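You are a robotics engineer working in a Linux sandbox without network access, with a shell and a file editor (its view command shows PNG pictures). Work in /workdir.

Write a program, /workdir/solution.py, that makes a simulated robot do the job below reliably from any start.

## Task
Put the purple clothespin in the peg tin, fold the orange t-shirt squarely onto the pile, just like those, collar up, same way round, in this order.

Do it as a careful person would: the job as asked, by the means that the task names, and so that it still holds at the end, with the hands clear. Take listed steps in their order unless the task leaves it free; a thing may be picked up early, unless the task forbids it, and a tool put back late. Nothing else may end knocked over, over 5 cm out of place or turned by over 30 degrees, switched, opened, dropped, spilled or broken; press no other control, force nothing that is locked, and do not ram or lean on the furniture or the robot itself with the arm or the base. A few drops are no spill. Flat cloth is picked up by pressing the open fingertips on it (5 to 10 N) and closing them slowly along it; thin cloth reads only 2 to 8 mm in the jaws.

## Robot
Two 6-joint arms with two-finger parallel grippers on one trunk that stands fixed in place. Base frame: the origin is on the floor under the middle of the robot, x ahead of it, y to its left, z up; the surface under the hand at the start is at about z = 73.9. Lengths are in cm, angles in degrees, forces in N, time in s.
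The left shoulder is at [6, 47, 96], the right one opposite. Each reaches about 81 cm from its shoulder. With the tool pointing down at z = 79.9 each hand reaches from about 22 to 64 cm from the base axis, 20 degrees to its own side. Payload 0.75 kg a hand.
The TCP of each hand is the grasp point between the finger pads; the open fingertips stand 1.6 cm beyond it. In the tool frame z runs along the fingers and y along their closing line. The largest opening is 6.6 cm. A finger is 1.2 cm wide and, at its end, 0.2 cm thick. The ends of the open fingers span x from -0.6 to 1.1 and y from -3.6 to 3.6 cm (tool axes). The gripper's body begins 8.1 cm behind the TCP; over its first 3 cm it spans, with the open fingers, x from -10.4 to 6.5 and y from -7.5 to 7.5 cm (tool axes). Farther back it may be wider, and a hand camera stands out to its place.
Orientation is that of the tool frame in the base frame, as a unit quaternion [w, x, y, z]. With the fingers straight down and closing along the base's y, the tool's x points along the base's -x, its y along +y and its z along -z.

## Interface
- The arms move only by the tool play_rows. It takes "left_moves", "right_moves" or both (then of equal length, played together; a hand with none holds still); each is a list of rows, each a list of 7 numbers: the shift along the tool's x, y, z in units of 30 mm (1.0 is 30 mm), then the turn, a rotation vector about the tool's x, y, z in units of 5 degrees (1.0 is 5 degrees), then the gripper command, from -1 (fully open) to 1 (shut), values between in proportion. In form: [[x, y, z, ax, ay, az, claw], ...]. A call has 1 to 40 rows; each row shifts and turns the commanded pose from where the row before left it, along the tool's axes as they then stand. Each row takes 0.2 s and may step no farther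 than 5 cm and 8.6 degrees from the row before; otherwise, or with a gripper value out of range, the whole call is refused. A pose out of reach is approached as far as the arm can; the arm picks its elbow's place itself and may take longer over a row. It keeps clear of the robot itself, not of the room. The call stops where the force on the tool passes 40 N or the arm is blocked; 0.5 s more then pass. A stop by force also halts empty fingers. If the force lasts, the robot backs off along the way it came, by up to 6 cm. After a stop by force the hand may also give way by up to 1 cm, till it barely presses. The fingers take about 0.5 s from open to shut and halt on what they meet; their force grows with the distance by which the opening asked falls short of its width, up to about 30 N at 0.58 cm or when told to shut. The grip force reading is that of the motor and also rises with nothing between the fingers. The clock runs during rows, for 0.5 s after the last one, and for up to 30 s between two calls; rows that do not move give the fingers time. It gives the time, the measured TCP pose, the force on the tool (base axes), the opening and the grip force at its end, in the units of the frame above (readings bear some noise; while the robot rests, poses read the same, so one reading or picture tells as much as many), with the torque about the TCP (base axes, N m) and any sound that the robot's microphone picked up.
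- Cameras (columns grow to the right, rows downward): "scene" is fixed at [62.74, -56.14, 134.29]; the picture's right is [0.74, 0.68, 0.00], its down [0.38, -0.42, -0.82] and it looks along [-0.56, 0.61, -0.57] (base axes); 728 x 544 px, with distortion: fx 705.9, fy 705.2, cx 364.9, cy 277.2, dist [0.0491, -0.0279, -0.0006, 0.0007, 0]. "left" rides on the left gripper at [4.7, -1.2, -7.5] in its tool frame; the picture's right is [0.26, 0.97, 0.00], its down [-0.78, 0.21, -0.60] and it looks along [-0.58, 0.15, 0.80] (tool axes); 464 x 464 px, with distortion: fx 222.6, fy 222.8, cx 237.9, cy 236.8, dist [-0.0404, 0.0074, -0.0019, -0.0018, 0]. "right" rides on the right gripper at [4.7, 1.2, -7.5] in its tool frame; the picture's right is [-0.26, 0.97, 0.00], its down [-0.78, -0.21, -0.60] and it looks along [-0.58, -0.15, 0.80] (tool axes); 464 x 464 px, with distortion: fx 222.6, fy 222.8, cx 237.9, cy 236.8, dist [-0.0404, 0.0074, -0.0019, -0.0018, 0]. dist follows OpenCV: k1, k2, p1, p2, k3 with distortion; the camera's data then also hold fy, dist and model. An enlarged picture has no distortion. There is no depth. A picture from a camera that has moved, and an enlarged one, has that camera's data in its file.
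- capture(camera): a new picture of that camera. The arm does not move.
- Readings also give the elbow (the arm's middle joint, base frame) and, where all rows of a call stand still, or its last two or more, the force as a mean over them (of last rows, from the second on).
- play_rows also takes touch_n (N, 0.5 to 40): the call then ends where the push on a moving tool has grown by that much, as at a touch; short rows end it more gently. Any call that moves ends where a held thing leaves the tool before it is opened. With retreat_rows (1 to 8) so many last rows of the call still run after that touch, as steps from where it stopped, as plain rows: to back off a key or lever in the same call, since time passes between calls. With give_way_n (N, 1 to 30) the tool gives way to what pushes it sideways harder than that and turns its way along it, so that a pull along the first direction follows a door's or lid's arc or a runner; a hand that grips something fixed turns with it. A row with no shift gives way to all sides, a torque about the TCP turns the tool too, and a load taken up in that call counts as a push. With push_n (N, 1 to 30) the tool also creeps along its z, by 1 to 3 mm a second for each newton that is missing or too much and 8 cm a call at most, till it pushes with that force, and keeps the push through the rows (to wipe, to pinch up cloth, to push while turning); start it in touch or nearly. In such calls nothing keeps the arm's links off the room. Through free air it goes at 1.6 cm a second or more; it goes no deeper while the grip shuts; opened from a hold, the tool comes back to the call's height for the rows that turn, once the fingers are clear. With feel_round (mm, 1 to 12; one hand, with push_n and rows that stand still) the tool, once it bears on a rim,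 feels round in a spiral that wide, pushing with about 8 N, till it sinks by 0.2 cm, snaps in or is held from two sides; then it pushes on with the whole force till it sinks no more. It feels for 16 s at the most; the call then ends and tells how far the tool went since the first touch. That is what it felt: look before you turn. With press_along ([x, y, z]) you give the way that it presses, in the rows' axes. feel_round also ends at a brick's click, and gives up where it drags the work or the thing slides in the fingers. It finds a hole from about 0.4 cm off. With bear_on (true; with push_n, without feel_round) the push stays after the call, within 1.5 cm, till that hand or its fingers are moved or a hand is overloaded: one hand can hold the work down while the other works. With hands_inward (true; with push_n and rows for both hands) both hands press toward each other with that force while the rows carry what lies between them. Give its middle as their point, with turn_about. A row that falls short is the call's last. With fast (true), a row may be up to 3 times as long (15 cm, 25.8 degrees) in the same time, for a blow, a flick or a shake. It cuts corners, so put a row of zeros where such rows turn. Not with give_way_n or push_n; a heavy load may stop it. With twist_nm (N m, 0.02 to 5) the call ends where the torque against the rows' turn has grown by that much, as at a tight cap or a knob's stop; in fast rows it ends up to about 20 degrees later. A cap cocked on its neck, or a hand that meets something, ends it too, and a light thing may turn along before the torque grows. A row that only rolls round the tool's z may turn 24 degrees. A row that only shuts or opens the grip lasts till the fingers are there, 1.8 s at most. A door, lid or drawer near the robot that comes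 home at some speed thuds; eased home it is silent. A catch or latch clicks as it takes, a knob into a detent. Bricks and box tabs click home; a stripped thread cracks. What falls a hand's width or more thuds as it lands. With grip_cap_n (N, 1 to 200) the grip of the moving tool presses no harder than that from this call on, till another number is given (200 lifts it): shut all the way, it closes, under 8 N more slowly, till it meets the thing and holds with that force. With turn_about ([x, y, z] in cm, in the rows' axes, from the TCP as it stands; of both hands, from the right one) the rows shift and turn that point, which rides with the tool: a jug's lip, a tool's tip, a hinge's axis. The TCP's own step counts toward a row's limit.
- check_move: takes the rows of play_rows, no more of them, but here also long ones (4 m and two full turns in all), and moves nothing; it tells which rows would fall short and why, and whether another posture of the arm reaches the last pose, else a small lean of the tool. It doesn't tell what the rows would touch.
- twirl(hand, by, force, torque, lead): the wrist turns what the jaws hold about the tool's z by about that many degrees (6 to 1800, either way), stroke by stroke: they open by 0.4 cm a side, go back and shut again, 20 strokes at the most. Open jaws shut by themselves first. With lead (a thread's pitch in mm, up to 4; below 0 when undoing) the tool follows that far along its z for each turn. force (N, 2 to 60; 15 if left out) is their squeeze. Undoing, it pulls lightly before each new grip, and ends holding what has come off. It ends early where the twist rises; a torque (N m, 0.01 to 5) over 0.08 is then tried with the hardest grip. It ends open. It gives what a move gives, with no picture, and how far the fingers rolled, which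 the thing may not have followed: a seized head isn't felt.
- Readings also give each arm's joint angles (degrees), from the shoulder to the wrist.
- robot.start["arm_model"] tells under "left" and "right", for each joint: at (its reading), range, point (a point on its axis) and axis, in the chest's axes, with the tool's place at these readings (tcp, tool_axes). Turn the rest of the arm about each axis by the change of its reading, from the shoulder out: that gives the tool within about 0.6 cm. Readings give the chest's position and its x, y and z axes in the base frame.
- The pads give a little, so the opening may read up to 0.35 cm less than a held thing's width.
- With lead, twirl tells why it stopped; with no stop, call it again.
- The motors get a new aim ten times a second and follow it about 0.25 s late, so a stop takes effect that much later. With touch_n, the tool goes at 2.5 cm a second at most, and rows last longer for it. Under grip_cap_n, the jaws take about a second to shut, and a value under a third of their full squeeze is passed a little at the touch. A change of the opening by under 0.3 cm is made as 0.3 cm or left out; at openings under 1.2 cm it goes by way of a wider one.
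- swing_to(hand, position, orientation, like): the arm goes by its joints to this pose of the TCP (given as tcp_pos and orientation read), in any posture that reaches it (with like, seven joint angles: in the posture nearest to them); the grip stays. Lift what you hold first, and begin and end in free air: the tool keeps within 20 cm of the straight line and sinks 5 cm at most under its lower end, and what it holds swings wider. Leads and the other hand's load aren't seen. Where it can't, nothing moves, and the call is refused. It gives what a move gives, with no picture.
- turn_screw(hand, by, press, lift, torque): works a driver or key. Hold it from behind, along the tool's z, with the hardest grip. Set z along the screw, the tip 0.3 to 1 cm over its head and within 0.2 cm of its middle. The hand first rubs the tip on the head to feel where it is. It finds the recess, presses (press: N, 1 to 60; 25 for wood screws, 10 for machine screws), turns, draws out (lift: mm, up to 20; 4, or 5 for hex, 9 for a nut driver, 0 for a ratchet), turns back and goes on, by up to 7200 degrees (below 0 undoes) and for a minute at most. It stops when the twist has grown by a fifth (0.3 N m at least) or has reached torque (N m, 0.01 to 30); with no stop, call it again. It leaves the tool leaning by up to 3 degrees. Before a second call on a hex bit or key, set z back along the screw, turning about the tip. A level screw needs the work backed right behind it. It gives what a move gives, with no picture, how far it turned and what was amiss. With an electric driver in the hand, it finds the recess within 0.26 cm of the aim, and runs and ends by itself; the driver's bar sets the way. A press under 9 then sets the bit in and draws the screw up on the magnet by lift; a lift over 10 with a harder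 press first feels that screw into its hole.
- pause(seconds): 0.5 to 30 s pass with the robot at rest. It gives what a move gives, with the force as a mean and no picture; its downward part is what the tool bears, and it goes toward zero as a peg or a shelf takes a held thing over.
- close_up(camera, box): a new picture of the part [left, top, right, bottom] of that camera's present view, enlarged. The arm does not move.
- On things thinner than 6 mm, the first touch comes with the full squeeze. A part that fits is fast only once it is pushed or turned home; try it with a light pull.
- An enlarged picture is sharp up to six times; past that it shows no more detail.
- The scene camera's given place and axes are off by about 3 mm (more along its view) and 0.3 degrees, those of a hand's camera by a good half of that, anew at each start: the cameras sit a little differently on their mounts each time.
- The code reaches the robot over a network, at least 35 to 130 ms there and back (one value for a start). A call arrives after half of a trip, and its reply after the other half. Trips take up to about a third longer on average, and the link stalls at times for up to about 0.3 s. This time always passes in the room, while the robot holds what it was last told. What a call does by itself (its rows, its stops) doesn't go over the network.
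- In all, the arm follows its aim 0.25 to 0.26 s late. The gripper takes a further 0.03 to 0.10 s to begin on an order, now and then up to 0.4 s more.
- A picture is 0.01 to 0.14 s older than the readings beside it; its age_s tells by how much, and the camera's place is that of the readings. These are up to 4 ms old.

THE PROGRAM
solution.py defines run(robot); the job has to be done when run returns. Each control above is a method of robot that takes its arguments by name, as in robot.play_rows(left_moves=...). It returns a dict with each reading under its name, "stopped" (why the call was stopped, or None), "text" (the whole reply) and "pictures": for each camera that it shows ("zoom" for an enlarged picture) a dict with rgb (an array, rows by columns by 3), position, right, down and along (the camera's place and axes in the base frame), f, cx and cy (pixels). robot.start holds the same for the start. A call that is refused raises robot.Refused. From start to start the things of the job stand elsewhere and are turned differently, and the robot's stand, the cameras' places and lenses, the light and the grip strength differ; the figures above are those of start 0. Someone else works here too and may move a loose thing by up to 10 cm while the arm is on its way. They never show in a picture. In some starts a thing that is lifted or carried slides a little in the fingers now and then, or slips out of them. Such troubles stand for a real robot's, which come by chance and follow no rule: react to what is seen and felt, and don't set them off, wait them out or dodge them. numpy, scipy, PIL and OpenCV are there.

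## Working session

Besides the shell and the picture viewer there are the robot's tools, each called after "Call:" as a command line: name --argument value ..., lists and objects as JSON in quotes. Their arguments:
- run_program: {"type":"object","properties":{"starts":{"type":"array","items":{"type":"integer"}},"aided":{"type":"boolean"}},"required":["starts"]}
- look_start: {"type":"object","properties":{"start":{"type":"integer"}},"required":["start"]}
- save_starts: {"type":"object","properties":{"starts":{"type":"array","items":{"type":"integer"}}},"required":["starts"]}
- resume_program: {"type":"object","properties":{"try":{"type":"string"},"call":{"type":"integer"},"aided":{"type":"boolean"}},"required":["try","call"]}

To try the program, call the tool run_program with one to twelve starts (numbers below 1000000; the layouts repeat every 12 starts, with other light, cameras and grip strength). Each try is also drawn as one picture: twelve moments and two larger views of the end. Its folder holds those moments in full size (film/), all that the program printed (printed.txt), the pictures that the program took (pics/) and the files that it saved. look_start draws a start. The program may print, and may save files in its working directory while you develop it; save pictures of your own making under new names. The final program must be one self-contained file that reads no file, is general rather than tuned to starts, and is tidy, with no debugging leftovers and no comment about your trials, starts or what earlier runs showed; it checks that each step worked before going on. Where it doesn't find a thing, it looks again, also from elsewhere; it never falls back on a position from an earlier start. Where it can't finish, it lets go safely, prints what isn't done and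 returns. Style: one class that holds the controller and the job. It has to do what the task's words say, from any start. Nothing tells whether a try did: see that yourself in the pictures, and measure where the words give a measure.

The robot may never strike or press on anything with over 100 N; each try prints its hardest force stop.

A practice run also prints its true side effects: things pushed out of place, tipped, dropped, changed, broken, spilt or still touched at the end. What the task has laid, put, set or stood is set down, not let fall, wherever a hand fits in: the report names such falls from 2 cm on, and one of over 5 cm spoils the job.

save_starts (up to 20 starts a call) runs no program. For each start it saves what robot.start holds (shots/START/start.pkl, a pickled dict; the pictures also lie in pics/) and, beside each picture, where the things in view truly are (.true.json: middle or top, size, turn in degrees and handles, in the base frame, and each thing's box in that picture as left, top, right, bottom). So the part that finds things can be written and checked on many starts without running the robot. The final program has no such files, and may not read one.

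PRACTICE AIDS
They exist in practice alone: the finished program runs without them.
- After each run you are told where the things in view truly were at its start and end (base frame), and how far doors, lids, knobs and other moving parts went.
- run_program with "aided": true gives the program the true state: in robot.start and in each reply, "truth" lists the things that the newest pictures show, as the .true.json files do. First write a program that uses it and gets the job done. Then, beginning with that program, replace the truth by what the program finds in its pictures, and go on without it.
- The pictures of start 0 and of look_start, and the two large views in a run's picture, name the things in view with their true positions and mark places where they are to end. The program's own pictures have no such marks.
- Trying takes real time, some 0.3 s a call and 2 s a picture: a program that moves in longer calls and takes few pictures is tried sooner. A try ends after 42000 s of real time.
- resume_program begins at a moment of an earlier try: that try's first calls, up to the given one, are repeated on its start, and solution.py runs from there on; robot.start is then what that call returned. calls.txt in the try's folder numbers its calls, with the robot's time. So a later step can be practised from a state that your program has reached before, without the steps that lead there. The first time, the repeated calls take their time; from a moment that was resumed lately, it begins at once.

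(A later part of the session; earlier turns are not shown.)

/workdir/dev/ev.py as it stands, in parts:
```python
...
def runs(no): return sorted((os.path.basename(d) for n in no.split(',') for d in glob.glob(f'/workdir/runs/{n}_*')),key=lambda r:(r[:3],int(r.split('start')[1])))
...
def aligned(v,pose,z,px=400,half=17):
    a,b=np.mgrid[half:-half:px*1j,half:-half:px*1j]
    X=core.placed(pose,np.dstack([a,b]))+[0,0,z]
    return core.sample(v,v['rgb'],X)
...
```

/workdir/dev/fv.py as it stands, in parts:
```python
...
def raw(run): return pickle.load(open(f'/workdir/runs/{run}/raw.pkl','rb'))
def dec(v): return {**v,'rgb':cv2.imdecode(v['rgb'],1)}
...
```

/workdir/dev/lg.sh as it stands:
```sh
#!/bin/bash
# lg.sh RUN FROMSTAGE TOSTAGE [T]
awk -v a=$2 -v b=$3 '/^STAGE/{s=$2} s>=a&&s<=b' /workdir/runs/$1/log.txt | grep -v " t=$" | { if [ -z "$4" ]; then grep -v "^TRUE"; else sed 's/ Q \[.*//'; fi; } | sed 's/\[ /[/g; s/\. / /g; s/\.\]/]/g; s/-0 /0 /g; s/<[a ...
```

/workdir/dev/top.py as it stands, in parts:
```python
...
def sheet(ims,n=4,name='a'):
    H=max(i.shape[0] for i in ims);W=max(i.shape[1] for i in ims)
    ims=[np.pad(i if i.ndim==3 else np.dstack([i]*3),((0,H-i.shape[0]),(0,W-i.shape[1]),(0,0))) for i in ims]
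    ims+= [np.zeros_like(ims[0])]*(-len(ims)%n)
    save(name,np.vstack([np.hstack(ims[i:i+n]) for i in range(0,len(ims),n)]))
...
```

```bash
cd /workdir/dev && for r in 577208 751204; do echo == $r; ./lg.sh 069_start$r 5 6 T | awk '/INJECT/{p=1} p' | grep -vE "press|peg|carton|rise|settle" | cut -c1-130 | head -42; done; python3 - <<'E'
from ev import *
T=[]
for r in runs('069'):
    F=[f for k,f in raw(r) if k=='fit']; P=[f for f in F if f['thing']=='pile'][-1]
    z=np.mean(P['args'][1])+2.5
    im=aligned(dec(F[-1]['views'][-1]),P['res'][0],z,px=260); cv2.putText(im,r[9:],(3,14),0,.5,(0,0,255)); T.append(im)
r='069_start751204'; F=[f for k,f in raw(r) if k=='fit']; P=[f for f in F if f['thing']=='pile'][-1]
for f in F[-3:-1]: T.append(aligned(dec(f['views'][0]),np.r_[P['res'][0][:2]+[0,10],0],77,px=260,half=24))
sheet(T,6)
E
```

```text
== 577208
INJECT 5 1 right 0.8
202 carry t=262.8 | r [56.6 -30.9 85.2] d=[-0.2 0.1 -1.4] l=4 F=[4 1 -1] g=0.92/32
TRUE orange t-shirt mid [55.1, -28.8, 81.3] own [[61.6 -27.6 78.7] [59.8 -29.5 81.1] [58 -27.2 78.3] [57 -30.5 83.6]] neck [65.8, 
203 carry t=266.1 | r [56.4 -35.2 90.7] d=[-0.4 -0.1 -0.6] l=4 F=[-1 -1 -3] g=0.0/24
TRUE orange t-shirt mid [54.7, -28.9, 78.5] own [[61.8 -27.3 77.7] [59.7 -29.2 79.2] [58 -26.7 76.9] [56.9 -30.8 79.4]] neck [66.3
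205 tow_onto_pile t=268.6 | r [56 -37 97.3] d=[-0.3 0.2 -0.4] l=4 F=[0 -1 0] g=5.0/0
STAGE 6 square_up call 205 table 73.97 squint [4.9 2.9 2.2] [-2.9 -3.1 0.6] w=1795
206 square_up t=277.2 | r [53.2 -42.3 80.2] d=[0.9 0 -4.3] l=2 F=[0 0 1] g=2.5/0
207 square_up t=278.8 | r [52.2 -42.4 83 ] d=[-0.2 -0.1 -1.5] l=0 F=[-1 0 -2] g=2.5/0
209 look_down t=281.2 | r [52 -36.3 89.7] d=[0.1 -0.1 0.7] l=10 F=[-4 -1 0] g=6.6/0
211 look_down t=282.8 | r [51.7 -36.3 97 ] d=[-0.2 -0.1 -0.9] l=12 F=[1 -1 -1] g=6.6/0
FIT shirt [45.2 -21.3 70.1 -34.3 46.8 -35.7 45 -44.4] cov 0.52 out 0.05 guess [44.8 -26.3 65.1]
213 approach t=285.2 | r [45 -32.2 81.6] d=[0.9 0.2 0.7] l=2 F=[1 0 0] g=2.18/0
TRUE orange t-shirt mid [54.7, -28.9, 78.5] own [[61.8 -27.3 77.7] [59.7 -29.2 79.2] [58 -26.7 76.9] [56.9 -30.8 79.4]] neck [66.3
TRUE orange t-shirt mid [54.7, -28.9, 78.4] own [[61.8 -27.3 77.7] [59.7 -29.2 79.2] [58 -26.7 76.9] [56.9 -30.8 79.4]] neck [66.3
TRUE orange t-shirt mid [54.7, -28.9, 78.4] own [[61.8 -27.3 77.7] [59.7 -29.2 79.2] [58 -26.7 76.9] [56.9 -30.8 79.4]] neck [66.3
TRUE orange t-shirt mid [54.7, -28.9, 78.4] own [[61.8 -27.3 77.7] [59.7 -29.2 79.2] [58 -26.7 76.9] [56.9 -30.8 79.4]] neck [66.3
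218 drag t=294.4 | r [63.9 -34.9 78.9] d=[0.4 0.9 0.5] l=1 F=[-7 0 2] g=2.18/0
TRUE orange t-shirt mid [66.9, -29.5, 78.0] own [[69.4 -26.4 75.3] [69.9 -28.1 75.1] [66.1 -27.3 75.4] [70 -30.6 77.1]] neck [71.5
TRUE orange t-shirt mid [66.8, -29.4, 78.0] own [[69.4 -26.3 75.2] [69.8 -28.1 75.1] [66 -27.3 75.4] [69.9 -30.5 77.1]] neck [71.5
220 look_down t=297.0 | r [52.1 -36.4 88.4] d=[0.2 -0.2 -0.6] l=12 F=[0 0 0] g=6.56/0
222 look_down t=298.5 | r [51.8 -36.3 97.6] d=[-0.1 -0.1 -0.4] l=12 F=[0 -1 -2] g=6.56/0
FIT shirt [45.2 -25.7 74.3 -40.8 72.7 -23.8 40.3 -38.6] cov 0.31 out 0.08 guess [44.8 -26.3 65.1]
PRINT Stopped because the t-shirt does not lie folded on the pile Not done: making it smooth and square there
== 751204
INJECT 5 1 right 0.7
186 carry t=226.3 | r [49.5 -32.5 85.1] d=[-0.1 0.8 -0.8] l=4 F=[2 2 -2] g=0.75/16
TRUE orange t-shirt mid [47.6, -31.1, 79.6] own [[53.7 -27.7 76.9] [54.8 -31.4 81.6] [49 -30.6 76.9] [52.8 -30.3 83.3]] neck [57.6
187 carry t=229.6 | r [49.1 -37 90.3] d=[-0.5 0.4 -0.9] l=4 F=[1 1 -1] g=0.0/15
TRUE orange t-shirt mid [48.3, -31.4, 76.5] own [[54.4 -27.5 74.8] [55.6 -31.5 75.1] [49.8 -31.5 74 ] [53.9 -29.7 77.2]] neck [58.
189 tow_onto_pile t=232.0 | r [49.9 -38.6 97.2] d=[0.1 0.3 -0.1] l=4 F=[0 0 -2] g=5.03/0
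190 look_down t=233.4 | r [43.1 -33.6 95.9] d=[0.6 0.1 0.4] l=11 F=[3 2 0] g=6.6/0
192 look_down t=234.8 | r [43.5 -33.5 85.8] d=[1 0.2 1.2] l=10 F=[0 0 0] g=6.6/0
FIT shirt [47.9 -31.5 23.4 20 15.2] cov 0.99 out 0.00 guess [45.2 -32.6 20 ]
194 approach t=237.3 | r [52.9 -37.2 81.4] d=[0.6 0.3 -0.1] l=40 F=[-3 0 1] g=6.0/0
TRUE orange t-shirt mid [48.3, -31.5, 76.5] own [[54.4 -27.5 74.8] [55.6 -31.5 75.1] [49.8 -31.5 74 ] [53.9 -29.7 77.2]] neck [58.
TRUE folded child t-shirt [49.1, -44.4, 76.6] -74.0
TRUE orange t-shirt mid [48.3, -31.5, 76.5] own [[54.4 -27.5 74.8] [55.6 -31.5 75.1] [49.8 -31.5 74 ] [53.9 -29.8 77.2]] neck [58.
199 scoop t=243.8 | r [51.2 -33.8 79.2] d=[1.5 -0.8 0.2] l=40 F=[4 -4 5] g=5.96/0
TRUE orange t-shirt mid [46.4, -28.5, 76.5] own [[52.3 -24.2 74.7] [53.6 -28 75.2] [47.9 -28.5 74 ] [51.8 -26.3 77.4]] neck [56.5,
TRUE folded child t-shirt [47.8, -41.1, 76.5] -70.0
TRUE folded child t-shirt [47.6, -40.5, 74.6] -72.0
200 scoop t=245.3 | r [51 -34.1 77.7] d=[0.6 0.7 0.4] l=40 F=[-2 0 1] g=0.0/17
TRUE orange t-shirt mid [46.4, -28.5, 76.5] own [[52.3 -24.2 74.7] [53.6 -27.9 75.3] [47.9 -28.5 74 ] [51.8 -26.2 77.4]] neck [56.
TRUE folded child t-shirt [47.8, -41.1, 76.7] -70.0
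201 let_go t=248.1 | r [52.8 -39.2 80.3] d=[0.2 0.6 -1.2] l=41 F=[0 0 -3] g=3.0/0
TRUE orange t-shirt mid [47.1, -29.8, 75.7] own [[52.4 -24.3 74.9] [55 -29.2 74.5] [48.1 -28.5 74 ] [52.9 -29.5 77.3]] neck [57.0,
TRUE folded child t-shirt [48.5, -45.4, 76.7] -85.0
TRUE folded child t-shirt [48.5, -44.6, 74.6] -86.0
203 look_down t=251.0 | r [45.7 -32.8 95.3] d=[0.6 -0.1 -0.3] l=11 F=[2 0 -1] g=6.6/0
205 look_down t=252.4 | r [46.1 -32.7 85.3] d=[1 0 0.7] l=10 F=[1 0 2] g=6.6/0
FIT shirt [46.8 -30.1 27.1 20.1 17.5] cov 0.96 out 0.00 guess [47.9 -31.5 23.4]
207 approach t=254.8 | r [52.9 -36.7 81.7] d=[0.7 0.1 0.3] l=40 F=[-1 0 1] g=6.0/0
TRUE orange t-shirt mid [47.1, -29.9, 75.7] own [[52.4 -24.3 74.9] [55 -29.2 74.5] [48.1 -28.5 74 ] [52.9 -29.5 77.3]] neck [57.0,
TRUE folded child t-shirt [48.5, -45.4, 76.6] -84.0
212 scoop t=261.4 | r [50.5 -33 79.2] d=[1.4 -0.8 0.2] l=40 F=[2 -2 6] g=5.96/0
TRUE orange t-shirt mid [45.5, -27.5, 75.7] own [[51 -22.2 74.9] [53.3 -26.7 74.7] [46.6 -26.4 74.1] [51 -26.7 77.4]] neck [55.4, 
TRUE folded child t-shirt [47.3, -42.2, 76.5] -78.0
TRUE folded child t-shirt [47.2, -41.1, 74.6] -80.0
213 scoop t=262.9 | r [50.4 -32.8 77.9] d=[0.4 1.1 0.6] l=40 F=[-3 1 3] g=0.23/22
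TRUE orange t-shirt mid [45.5, -27.4, 75.7] own [[50.9 -22.1 74.9] [53.3 -26.7 74.6] [46.6 -26.3 74.1] [51 -26.6 77.4]] neck [55.3
TRUE folded child t-shirt [47.3, -42.2, 76.7] -78.0
214 let_go t=265.7 | r [52.7 -38.3 80.3] d=[0.2 0.5 -1 ] l=41 F=[-1 0 -2] g=3.01/0
TRUE orange t-shirt mid [45.6, -27.9, 75.3] own [[51 -22.1 74.9] [53.8 -27.4 74.6] [46.6 -26.4 74.1] [51.6 -27.8 76.9]] neck [55.6
TRUE folded child t-shirt [48.0, -46.4, 76.7] -94.0
TRUE folded child t-shirt [47.6, -45.8, 74.6] -94.0
216 look_down t=268.6 | r [44.6 -31.2 95.6] d=[0.5 0.2 0 ] l=11 F=[4 1 0] g=6.6/0
```

View /workdir/pics/a.png

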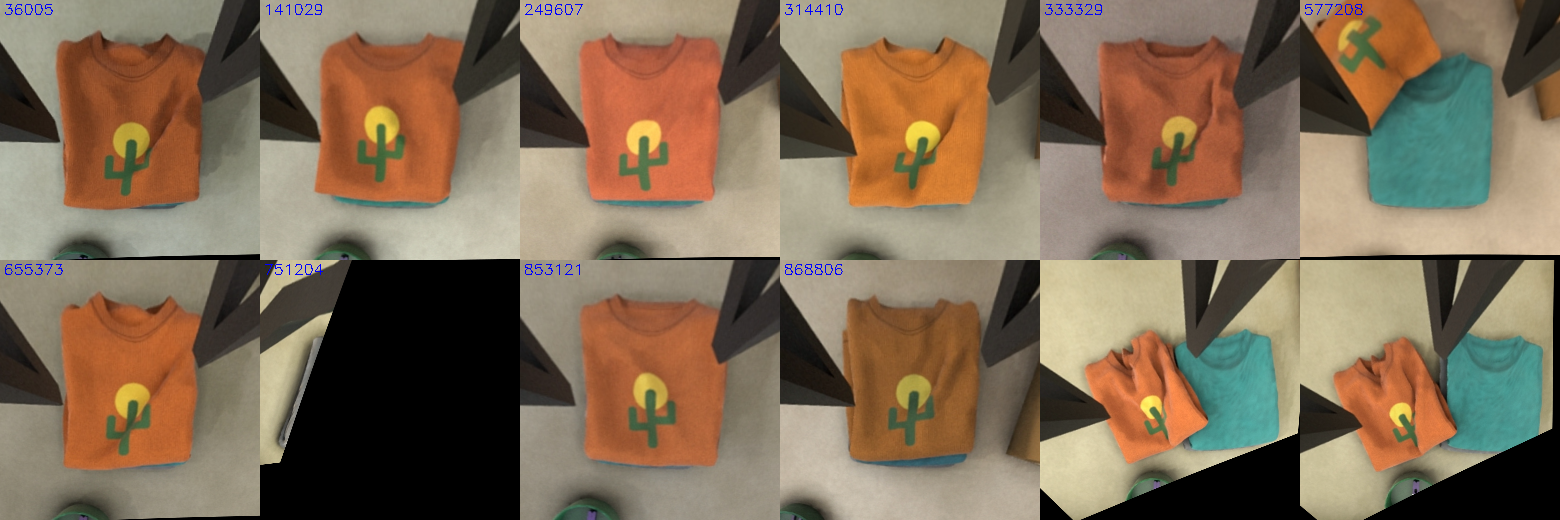

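```bash
cd /workdir; cat src/c_job.py
```

```text
    # ------------------------------------------------------------ folding

    def see_pile(self):
        hand = HAND[-self.free]
        for _ in range(3):
            views = [self.look_down(hand, self.pile, 24)]
            found = patches(views[0], "pile", self.table + PILE_HEIGHT, 100, 700)
            points = found[0] if found else self.find("pile", PILE_HEIGHT, 100, 700)
            middle, _, yaw = cv2.minAreaRect(points[:, :2].astype(np.float32))
            guess = [*middle, wrapped(yaw, 90), PILE_LENGTH, PILE_WIDTH]
            views.append(self.look_down(hand, guess, 13))
            self.pile, _, covered, _ = fit(views, "pile", packet_outline, guess, [3, 3, 10, .3, .3],
                                           [self.table + PILE_HEIGHT - 1], 4)
            if covered > .6:
                return
        raise RuntimeError("the pile cannot be made out")

    def see_flat_shirt(self):
        """Find the spread shirt; its known outline also shows how the hand cameras squint."""
        views = self.survey()
        found = [patch for view in views for patch in patches(view, "shirt", self.table, 300, 3000)[:1]]
        if not found:
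            found = [self.find("shirt", 0, 300, 3000)]
            views = [self.view(camera) for camera in (*SIDE, "scene")]
        middle = np.percentile(np.vstack(found), [2, 98], axis=0).mean(0)
        self.shirt, errors, covered, _ = fit(views, "shirt", shirt_outline, [middle[0] - 22, middle[1], 0],
                                             [8, 8, 15], [self.table + .2])
        if covered < .5:
            raise RuntimeError("the t-shirt does not lie spread out")
        for hand, error in zip(SIDE, errors):
            arm = Rotation.from_euler("z", azimuth(hand, self.tip(hand)), degrees=True)
            self.squint[hand] = self.squint.get(hand, 0) + arm.inv().apply(error)

    def fit_shirt(self, views, guess):
        folds = len(guess) // 3 - 1
        return fit(views, "shirt", shirt_outline, guess, [4, 4, 8] + [1e-3, .8, .8] * folds,
                   [self.table + .5], least_x=26 if folds else 0)

    def see_shirt(self, views, *guesses):
        """Update the shirt's shape from the guess that fits best; a rough fit will do."""
        self.shirt, _, covered, beyond = max((self.fit_shirt(views, g) for g in guesses), key=lambda found: found[2])
        if covered < .55 or beyond > .2:
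            raise RuntimeError("the t-shirt lies crumpled")

    def see_folds(self, views, guess):
        """Update the shirt's shape; False if it does not lie neatly folded as the guess has it."""
        self.shirt, _, covered, beyond = self.fit_shirt(views, guess)
        return covered > .72 and beyond < .08 and np.all(abs(self.shirt[3:].reshape(-1, 3)[:, 1:] - 7.5) < 4.5)

    def drag(self, spots, shift, lead=0., yaw=None):
        """Draw cloth along under one or both hands, set down by lead ahead of the spots."""
        shift = np.r_[shift[:2], 0.]
        way = shift / np.linalg.norm(shift)
        starts, hovers = np.add(spots, lead * way), {}
        near = 1 if (starts[0] + shift / 2)[1] > 0 else -1
        for hand, start in zip((HAND[near], HAND[-near]), starts):
            farthest = max(start, start + shift, key=lambda p: np.linalg.norm(p - SHOULDER[hand]))
            turn = reaching(hand, farthest, tool(-40 * SIDE[hand] if yaw is None else yaw), 2)
            hovers[hand] = [(start + 6 * UP, turn, 2.2), (start + 1.8 * UP,)]
        self.approach(hovers)
        self.press(hovers)
        self.move({h: [(self.aim[h][0] * UP + self.tip(h) * LEVEL + shift + 1.6 * way,)] for h in hovers},
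                  step=1.2, **self.pushing(hovers, 3))

    def slide(self, shift, spots, lead=0.):
        """Draw the whole shirt on by shift, at these spots (u, v)."""
        goal = self.shirt[:2] + shift
        for _ in range(3):
            before = self.shirt
            self.drag([self.at(before, *spot) for spot in spots], goal - before[:2], lead)
            self.see_shirt(self.survey(), np.r_[goal, before[2:]], before)
            if np.linalg.norm(goal - self.shirt[:2]) < 3.5:
                return
        raise RuntimeError("the t-shirt could not be slid into reach")

    def pinch(self, grips, outline, gap):
        """Pinch up the cloth; each hand's grip is (landmark, edge point, outward heading, turn, overhang).

        Gives the height at which each hand felt the table, or None if the edge was gone or not caught.
        """
        shift = {hand: np.zeros(3) for hand in grips}

        def stop(hand, height):
            _, edge, out, turn, overhang = grips[hand]
            turn = reaching(hand, edge + shift[hand] * LEVEL - 1.5 * heading(out), turn, 1.7 * deeper)
            across = turn.apply([0, 1, 0])
            across *= np.sign(across @ heading(out))
            return edge + shift[hand] + (overhang - deeper) * heading(out) - across * gap / 2 + height * UP, turn

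        def look(hand, search):
            landmark, edge, out = grips[hand][:3]
            seen, matches = landmark_shift(self.picture(hand), outline + shift[hand], landmark + shift[hand], search)
            shift[hand] += heading(out) * (seen @ heading(out)) if landmark is edge else seen
            return matches

        empty = list(grips)
        for deeper in (0., .6, 1.):
            self.approach({h: [(*stop(h, 7), 6.), stop(h, 3)] for h in empty}, grip_cap_n=200)
            if not all([look(hand, 6) for hand in empty]) and not deeper:
                return None
            astray = empty
            for _ in range(3):
                self.move({h: [(*stop(h, 1.5), gap)] for h in astray})
                self.settle({h: stop(h, 1.5)[0] for h in astray}, LEVEL)
                self.press(astray, 6)
                for hand in astray:
                    shift[hand][2] += self.tip(hand)[2] - stop(hand, 0)[0][2]
                    look(hand, 1.5)
                misses = {h: self.tip(h) - stop(h, 0)[0] for h in astray}
                astray = [h for h, miss in misses.items()
                          if abs(miss @ heading(grips[h][2])) > .6 or np.linalg.norm(miss) > 1.1]
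                if not astray:
                    break
            self.play({h: [(*self.aim[h], 0.)] * 2 for h in empty}, **self.pushing(empty, 6))
            self.move({h: [(self.tip(h) + 2.4 * UP,)] for h in empty}, step=1)
            empty = [h for h in grips if not self.holds(h)]
            if not empty:
                return {hand: shift[hand][2] for hand in grips}
            gap += .5
        self.let_go({hand: 1.5 * heading(grips[hand][2]) for hand in grips}, 2.5)
        return None

    def lay_side_over(self, side, goal, lifts):
        """Take that side's sleeve and hem, draw the shirt to goal and turn the side in."""
        shirt, out = self.shirt, self.shirt[2] + 90 * side
        sleeve, hem = HAND[side], HAND[-side]
        held = {sleeve: (33.6, 24.8, 14.4, lifts[0]), hem: (2.2, 14.4, 5.35, lifts[1])}

        def upright(hand, tip, yaw):
            return tool(yaw, 15 if hand == sleeve else min(9 - base_lean(tip), 0), yaw)

        def grip(hand, landmark, u, v, tilt):
            edge, inner = self.at(shirt, u, v * side), self.at(shirt, u, (v - 1) * side)
            error = self.hand_error(hand, edge) @ heading(out + 90)
            turn = leaned(upright(hand, edge, shirt[2]), tilt - error, out + 180)
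            turn = reaching(hand, inner, turn, .7, shirt[2] if hand == sleeve else None)
            outer_finger_low = error - np.degrees(turn.apply(UP) @ heading(out)) > 1.7
            return self.at(shirt, landmark[0], landmark[1] * side), edge, out, turn, .7 if outer_finger_low else -.3

        def stop(hand, pose, v, height):
            tip = self.at(pose, held[hand][0], v * side, height + felt[hand])
            return tip, reaching(hand, tip, upright(hand, tip, pose[2]), 1.2)

        def drawn(hand, share):
            _, v, _, lift = held[hand]
            return stop(hand, shirt[:3] + share * (goal - shirt[:3]), v - slack(lift), lift)

        def swung(hand, angle):
            _, v, radius, _ = held[hand]
            across, up, _ = radius * heading(angle)
            return stop(hand, goal, v - radius + across, 1.5 + .8 * up)

        def spread_again(hand):
            """Where a lifted edge lies flat: on the table, or so far over the pile that it stays there."""
            tip = self.aim[hand][0]
            tip = tip * LEVEL + slack(abs(tip[2] - self.table)) * heading(out) + (self.table + 2) * UP
            to_pile, to_tin = self.room_round(tip)
            return (tip + (to_pile < 3) * max(to_pile + 8, -3) * heading(out)
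                    + (to_pile < 6 or to_tin < 8) * PILE_HEIGHT * UP,)

        felt = self.pinch({sleeve: grip(sleeve, FLAT_SIDE[3], 34, 25.3, 10),
                           hem: grip(hem, FLAT_SIDE[0], 1.8, 16.65, 3.3)}, shirt_outline(shirt), 3.3)
        if felt is None:
            return
        if self.carry({h: [drawn(h, share) for share in np.linspace(0, 1, 6)] for h in held}):
            self.settle({h: drawn(h, 1)[0] for h in held}, tries=1)
            angles = range(60 if lifts[1] < 5 else 90, 181, 15)
            if self.carry({h: [swung(h, angle) for angle in angles] for h in held}, angles.index(150)):
                self.settle({h: swung(h, 180)[0] for h in held})
                self.let_go({h: -2.8 * side * heading(goal[2] + 90) for h in held})
                return
            self.move({h: [drawn(h, 1)] for h in held}, step=2.5)
        self.move({h: [spread_again(h)] for h in held}, step=2)
        self.let_go({h: 2 * heading(out) for h in held}, 2.)

    def fold_side(self, side, goal, lifts):
        """Fold one side in. The far hand reaches its hem corner only with the shirt off centre."""
        for _ in range(4):
            flat = len(self.shirt) == 3
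            corner, cuff = placed(self.shirt, np.multiply([FLAT_SIDE[0], FLAT_SIDE[3]], (1, side)))
            shift = [np.clip(corner[0], 24, 26), side * (6.7 if flat else 9.2)] - corner[:2]
            if shift[1] * side < -3 and (not flat or self.room_round(cuff)[0] < 0):
                self.slide(shift, [(32, -side * (15 if flat else 5.5)), (8, -side * 4.5)])
            elif flat and np.linalg.norm(shift) > 2:
                self.slide(shift, [(23.3, 0)], 13)
            before = self.shirt
            self.lay_side_over(side, goal, lifts)
            views = self.survey()
            if self.see_folds(views, np.r_[goal, before[3:], side, 8.3, 9.3]):
                return
            self.see_shirt(views, before, np.r_[goal, before[3:]])
        raise RuntimeError("a side of the t-shirt does not lie folded in")

    def room_beside(self, *outlines):
        """How far the nearest of these lies from the middle line, on the pile's side."""
        return -(np.vstack(outlines)[:, 1] * self.free).max()

    def room_round(self, point):
        """How far the pile and the tin are from this point."""
        return [outside(point[None], outline)[0] for outline in (packet_outline(self.pile), tin_outline(self.tin[:2]))]

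    def fold_first_side(self):
        self.pile = np.r_[self.find("pile", PILE_HEIGHT, 100, 700).mean(0)[:2], 0.]
        self.free = 1 if self.pile[1] < 0 else -1
        self.see_flat_shirt()
        self.see_pile()
        self.see_flat_shirt()
        room = self.room_beside(tin_outline(self.tin[:2]), packet_outline(self.pile))
        goal = np.array([25, -self.free * np.clip(room - 10, 6.5, 9), 0])
        self.fold_side(-self.free, goal, (8.3, 3.6) if room > 26 else (12.5, 8.))

    def fold_second_side(self):
        neck = np.clip(LEANING_ROOM + 1.5 - self.room_beside(packet_outline(self.pile)), 1, 7)
        hem = 1.1 + .4 * neck
        goal = np.array([19.4, self.free * hem, self.free * np.degrees((neck - hem) / NECK)])
        self.fold_side(self.free, goal, (8.3, 3.6))

    def see_packet(self, guess, views):
        """Update the folded shirt's shape; False if it is not a tidy oblong."""
        self.packet, _, covered, beyond = fit(views, "shirt", packet_outline, guess, [4, 4, 15, 1.5, 1.5],
                                              self.table + PACKET_EDGE)
        return covered > .45 and beyond < .08 and np.all(abs(self.packet[3:] - self.pile[3:]) < 4)

    def lay_collar_over(self):
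        """Take both shoulders, draw the hem clear of the robot, and roll them back low onto it."""
        shirt, yaw, slant = self.shirt, self.shirt[2], 38.

        def turned(hand, progress, tilt):
            side, out = SIDE[hand], slant * (1 - 2 * progress)
            return leaned(tool(yaw + side * (out + 90), 32, yaw + side * (out - 90)), tilt, yaw + side * out + 180)

        def stop(hand, u, height, progress, tilt=0., v=0.):
            tip = self.at(shirt, u, v + SIDE[hand] * span / 2, height + felt[hand])
            return tip, reaching(hand, tip, turned(hand, progress, tilt))

        def ways(*stops):
            return {hand: [stop(hand, *s) for s in stops] for hand in SIDE}

        def grip(hand):
            side, width = SIDE[hand], np.clip(widths[hand][1], 8.3, 10.5)
            edge = self.at(shirt, 46.2 - .38 * width, (width - .6) * side)
            turn = reaching(hand, edge - heading(yaw), turned(hand, 0, 8), 1.2)
            return self.at(shirt, 43.3, (width - 1.6) * side), edge, yaw + slant * side, turn, .7

        widths = {HAND[round(side)]: widths for side, *widths in shirt[3:].reshape(-1, 3)}
        felt = self.pinch({hand: grip(hand) for hand in SIDE}, shirt_outline(shirt), 4.)
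        if felt is None:
            return None
        span = np.linalg.norm(self.tip("left") - self.tip("right"))
        u = 31 - shirt[0]
        self.shirt = drawn = np.r_[placed(shirt, (u, 0))[:2], shirt[2:]]
        self.move(ways((42, 4, 0), (u + 37.5, 12.3, 0)), step=2.5, rest=1)
        if not (self.holds(*SIDE) and self.carry(ways((u + 34, 6.5, .2), (u + 25, 6, .5), (u + 15, 6.5, .8, -8),
                                                      (u + 7, 9.5, 1, -10)), 3)):
            self.move(ways((u + 37, 2, 0)), step=2.5)
            self.let_go({h: 1.5 * heading(yaw + slant * s) for h, s in SIDE.items()}, 2.)
            return None
        corners = {h: self.at(drawn, 0, s * widths[h][0], .4) for h, s in SIDE.items()}
        hem = np.mean([corner + landmark_shift(self.picture(h), shirt_outline(drawn), corner, 6)[0]
                       for h, corner in corners.items()], 0) - self.at(shirt, 0, 0)
        u, v = hem @ heading(yaw) - 3.8, hem @ heading(yaw + 90) - .5 * self.free
        self.carry(ways((u + 3.2, 9.5, 1, -12, v), (u + 1.2, 5.5, 1, -15, v), (u, 2.2, 1, -18, v)), 0)
        self.settle({h: stop(h, u, 2.2, 1, -18, v)[0] for h in SIDE})
        self.let_go({h: 2.4 * heading(yaw + (190 - slant) * s) for h, s in SIDE.items()}, 1.6)
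        return np.r_[placed(shirt, (u + 9, v))[:2], yaw + 180, PILE_LENGTH, 18.3]

    def fold_in_half(self):
        """The shoulders must lie in reach, and so far aside that the leaning gripper clears the pile."""
        aside = LEANING_ROOM - self.room_beside(packet_outline(self.pile))
        for farthest in (65.3, 63.5, 63.5):
            neck = placed(self.shirt, (NECK, 0))[:2]
            if neck[0] + .7 * abs(neck[1]) > farthest or neck[1] * self.free < aside:
                y = self.free * max(np.clip(neck[1] * self.free, -3, 3), aside + 1)
                self.slide([farthest - 2 - .7 * abs(y), y] - neck, [(21, 0)])
            guess = self.lay_collar_over()
            views = self.survey()
            if guess is not None and self.see_packet(guess, views):
                return
            self.see_shirt(views, self.shirt)
        raise RuntimeError("the t-shirt does not lie folded in half")

    # ------------------------------------------------------------ onto the pile

    def tow_round(self, x, yaw):
        """Pinch the fold and tow the packet through a U-turn; it follows like a trailer."""
        free, hand, packet, trail = self.free, HAND[self.free], self.packet, 15.5
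        fold, course = self.at(packet, -packet[3] / 2, 0), wrapped(packet[2] + 180 - 90 * free) + 90 * free
        turn = reaching(hand, fold, leaned(tool(course - 90 * free), 8, course + 180))
        felt = self.pinch({hand: (fold, fold, course, turn, 1.4)}, packet_outline(packet), 4.6)
        if felt is None:
            return packet
        axle = self.tip(hand) * LEVEL - trail * heading(course) + (self.table + 3) * UP
        track = [(axle, course)]
        if course * free < 45 and x + 5 - axle[0] > 6:
            bend = free * np.interp(free * axle[1], [0, 5], [45, 22])
            goal = axle + (x + 5 - axle[0]) * np.array([1, bend / 100, 0])
            track += zip(*curve(axle, course, goal, bend, 7))
        courses = np.linspace(track[-1][1], yaw + 180 * free, 18)
        for course in courses[1:]:
            track.append((track[-1][0] + 2 * np.radians(abs(courses[1] - courses[0])) * heading(course), course))
        self.move({hand: [(a + trail * heading(c), tool(c - 90 * free)) for a, c in track]}, step=3)
        course = angle_of(self.aim[hand][1].apply([-1, 0, 0])) + 90 * free
        middle = self.tip(hand) - 9 * heading(course)
        self.let_go({hand: 2 * heading(course)}, 2.)
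        return np.r_[middle[:2], wrapped(course + 180), packet[3:]]

    def turn_packet(self):
        """Turn the packet the pile's way round and leave it where an easy arc leads to the pile."""
        self.see_pile()
        x = np.clip(placed(self.pile, (0, 22 * self.free))[0] - 4, 40, 47)
        bearing = angle_of(self.pile[:2] - [x, 12 * self.free]) + 90 * self.free
        yaw = np.clip(2 * bearing - self.pile[2] + 16 * self.free, -15, 15)
        for _ in range(5):
            if np.linalg.norm((self.at(self.packet, -self.packet[3] / 2, 0) - SHOULDER[HAND[self.free]])[:2]) < 65.2:
                guess = self.tow_round(x, yaw)
            else:
                guess = np.r_[36, -.5 * self.free, self.packet[2:]]
                self.drag([self.at(self.packet, 0, 0, 1)], guess[:2] - self.packet[:2], 5)
            if not self.see_packet(guess, self.survey()):
                break
            if abs(wrapped(self.packet[2] - yaw)) < 35:
                return
        raise RuntimeError("the folded t-shirt could not be turned round")

    def scoop(self, hand, edge, yaw, depth):
        """Slide one finger under the packet's side and clamp all its layers."""
        inward, gap = heading(yaw - 90 * SIDE[hand]), 6.
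        turn = reaching(hand, edge + (depth + 3) * inward + 2 * UP, tool(yaw, 40, angle_of(inward)), 1., yaw)
        across = turn.apply([0, 1, 0])
        across *= np.sign(across[2])
        tip = edge - 2 * inward + across * gap / 2
        self.approach({hand: [(tip + 7 * UP, turn, gap), (tip + 1.8 * UP,)]})
        self.settle({hand: tip}, LEVEL)
        self.press([hand], 4)
        self.move({hand: [(self.aim[hand][0] + (depth + 2.5) * inward,)]}, step=.8, **self.pushing([hand], 3))
        tip, turn = self.aim[hand]
        self.play({hand: [(tip - .42 * (gap - g) * across, turn, g) for g in (4.5, 3, 1.5, 0, 0)]})
        if self.holds(hand, width=.55):
            return True
        self.let_go({hand: -(depth + 2) * inward}, 3.)
        return False

    def track_to_pile(self, hand, goal):
        """The hand's places and the packet's yaws that bring it up square, in reach and clear of the tin."""
        start, trail = self.tip(hand) * LEVEL, 14.

        def track(crab, straight):
            first, last = self.packet[2] - crab, self.pile[2] - crab
            axles, courses = curve(start - trail * heading(first), first,
                                   goal - (trail + straight) * heading(last), last, 16)
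            bend = [(axle + trail * heading(course), course + crab) for axle, course in zip(axles, courses)]
            return bend + [(goal - left * heading(last), last + crab)
                           for left in (9.5, 6.5, 4.5, 2.4, 1.2, 0) if left < straight]

        def cost(choice):
            stops = track(*choice)
            reach = max(np.linalg.norm((tip - SHOULDER[hand])[:2]) for tip, _ in stops[6:])
            corners = np.array([placed([*tip[:2], yaw], (-14, v * self.free)) for tip, yaw in stops for v in (-3, 14)])
            room = outside(corners, tin_outline(self.tin[:2])).min()
            return max(reach - 68, 0) + max(1.8 - room, 0) + .05 * abs(choice[0]) - .2 * choice[1]

        longest = min(12, np.linalg.norm(goal - start) / 2)
        return track(*min(((crab * self.free, share * longest) for crab in range(85, 98, 4)
                           for share in (1, .8, .6)), key=cost))

    def tow_onto_pile(self, hand):
        """Tow the clamped packet to the pile, raise its front over the edge and lay it down."""
        free, packet = self.free, self.packet
        offset = self.tip(hand) - self.at(packet, 0, 0)
        offset = np.array([offset @ heading(packet[2]) + .2, offset @ heading(packet[2] + 90) - .6 * free])
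        goal, way = placed(self.pile, offset), []
        for tip, yaw in self.track_to_pile(hand, goal):
            front = placed([*tip[:2], yaw], [(u, -3 * free) for u in np.linspace(-14, 10, 7)])
            height = min(np.interp(outside(front, packet_outline(self.pile)).min(), [-3, 0, 5], [12.6, 11.5, 2.8]),
                         np.interp(np.linalg.norm(tip - goal), [0, 2.5, 6.5], [5.6, 9, 12.6]))
            way.append((tip + (self.table + height) * UP, tool(yaw, 20 if height < 4 else 3, yaw + 90 * free)))
        if self.carry({hand: way}):
            self.settle({hand: way[-1][0]}, tries=1)
        tip, turn = self.aim[hand]
        yaw = angle_of(turn.apply([-1, 0, 0]))
        out = heading(yaw - 90 * free)
        self.packet = np.r_[placed([*tip[:2], yaw], -offset)[:2], yaw, packet[3:]]
        self.move({hand: [(tip + (gap - 1) / 2 * out, None, gap) for gap in (2, 3.5, 5)]
                   + [(tip + 2 * out + 7 * UP,)]}, step=1.2)

    def stack_packet(self):
        hand = HAND[-self.free]
        self.park(HAND[self.free])
        for _ in range(5):
            if np.linalg.norm(self.packet[:2] - self.pile[:2]) < 9:
                return
            if not self.see_packet(self.packet, [self.look_down(hand, self.packet, height) for height in (22, 11)]):
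                break
            edge = self.at(self.packet, self.packet[3] / 2 - 8.3, -self.free * self.packet[4] / 2)
            room = self.room_round(edge)[0]
            if -2 < room < 7:                   # the pile is in the way of the scooping finger
                back = (11 - room) * heading(self.packet[2] + 90 * self.free)[:2]
                self.drag([self.at(self.packet, 0, 0, 1)], back, 5)
                self.packet[:2] += back
            elif self.scoop(hand, edge + (room < 0) * PILE_HEIGHT * UP, self.packet[2], 2.8):
                self.tow_onto_pile(hand)
        raise RuntimeError("the folded t-shirt could not be carried onto the pile")

    def see_corners(self, hand):
        """The stacked shirt's corners, and how far within the pile's each lies, lengthwise and across."""
        pile = self.pile
        wanted = packet_outline(pile)[[0, 1, -2, -1]] - .5 * heading(pile[2])
        views = [self.look_down(hand, pile, height) for height in (15, 24)]
        shape, _, covered, beyond = fit(views, "shirt", skewed_outline, wanted[:, :2].ravel(), [3] * 8,
                                        self.table + PILE_HEIGHT + PACKET_EDGE)
        if covered < .45 or beyond > .08:
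            raise RuntimeError("the t-shirt does not lie folded on the pile")
        corners = skewed_outline(shape)[[0, 1, -2, -1]]
        return corners, (wanted - corners) @ np.c_[heading(pile[2]), heading(pile[2] + 90)] * CORNERS

    def square_up(self):
        """Pat down what was gripped, then draw out whichever corner lies farthest in."""
        hand, yaw = HAND[-self.free], self.pile[2]
        self.move({hand: [(self.at(self.pile, u, -6 * self.free, PILE_HEIGHT + height), tool(yaw), 2.5)
                          for u in (2.5, 6, -2) for height in (7, .8, .8, 6.5)]}, step=1.6)
        corners, gaps = self.see_corners(hand)
        for worthwhile in (1, 1.2, 1.4, 1.6, 1.8):
            pulls = np.maximum(gaps - np.c_[gaps[[1, 0, 3, 2], 0], gaps[::-1, 1]], 0) / 2
            pulls[:, 0] = np.maximum(pulls[:, 0], gaps[:, 0] - [1.5, .6, .6, 1.5])    # slack goes to the collar
            worst = np.linalg.norm(pulls, axis=1).argmax()
            if np.linalg.norm(pulls[worst]) < worthwhile:
                break
            spot = self.at([*corners[worst, :2], yaw], *-3 * CORNERS[worst], PILE_HEIGHT + 1)
            self.drag([spot], placed((0, 0, yaw), pulls[worst] * CORNERS[worst]), yaw=yaw + 20 * self.free)
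            corners, gaps = self.see_corners(hand)
        if gaps.min() < -2 or gaps.max() > 3:
            raise RuntimeError("the t-shirt does not lie square on the pile")

    # ------------------------------------------------------------ the job

    def give_up(self):
        """Set down whatever is held and draw the hands clear."""
        for hand in SIDE:
            self.aim[hand] = self.pose(hand)
            if self.gap[hand] == 0 and self.holds(hand):
                self.press([hand])
                self.move({hand: [(None, None, 3.)]}, rest=2)
        self.rise(SIDE, 16)

    def steps(self):
        return [("putting the clothespin in the tin", self.put_peg_away),
                ("folding in the t-shirt's first side", self.fold_first_side),
                ("folding in its second side", self.fold_second_side),
                ("folding it in half", self.fold_in_half),
                ("turning it the pile's way round", self.turn_packet),
                ("laying it on the pile", self.stack_packet),
                ("making it smooth and square there", self.square_up)]

    def work(self):
        steps = self.steps()
        for number, (_, step) in enumerate(steps):
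            try:
                step()
            except (RuntimeError, self.robot.Refused) as trouble:
                print(f"Stopped because {trouble}. Not done: " + "; ".join(name for name, _ in steps[number:]))
                self.give_up()
                return


def run(robot):
    Laundry(robot).work()
```

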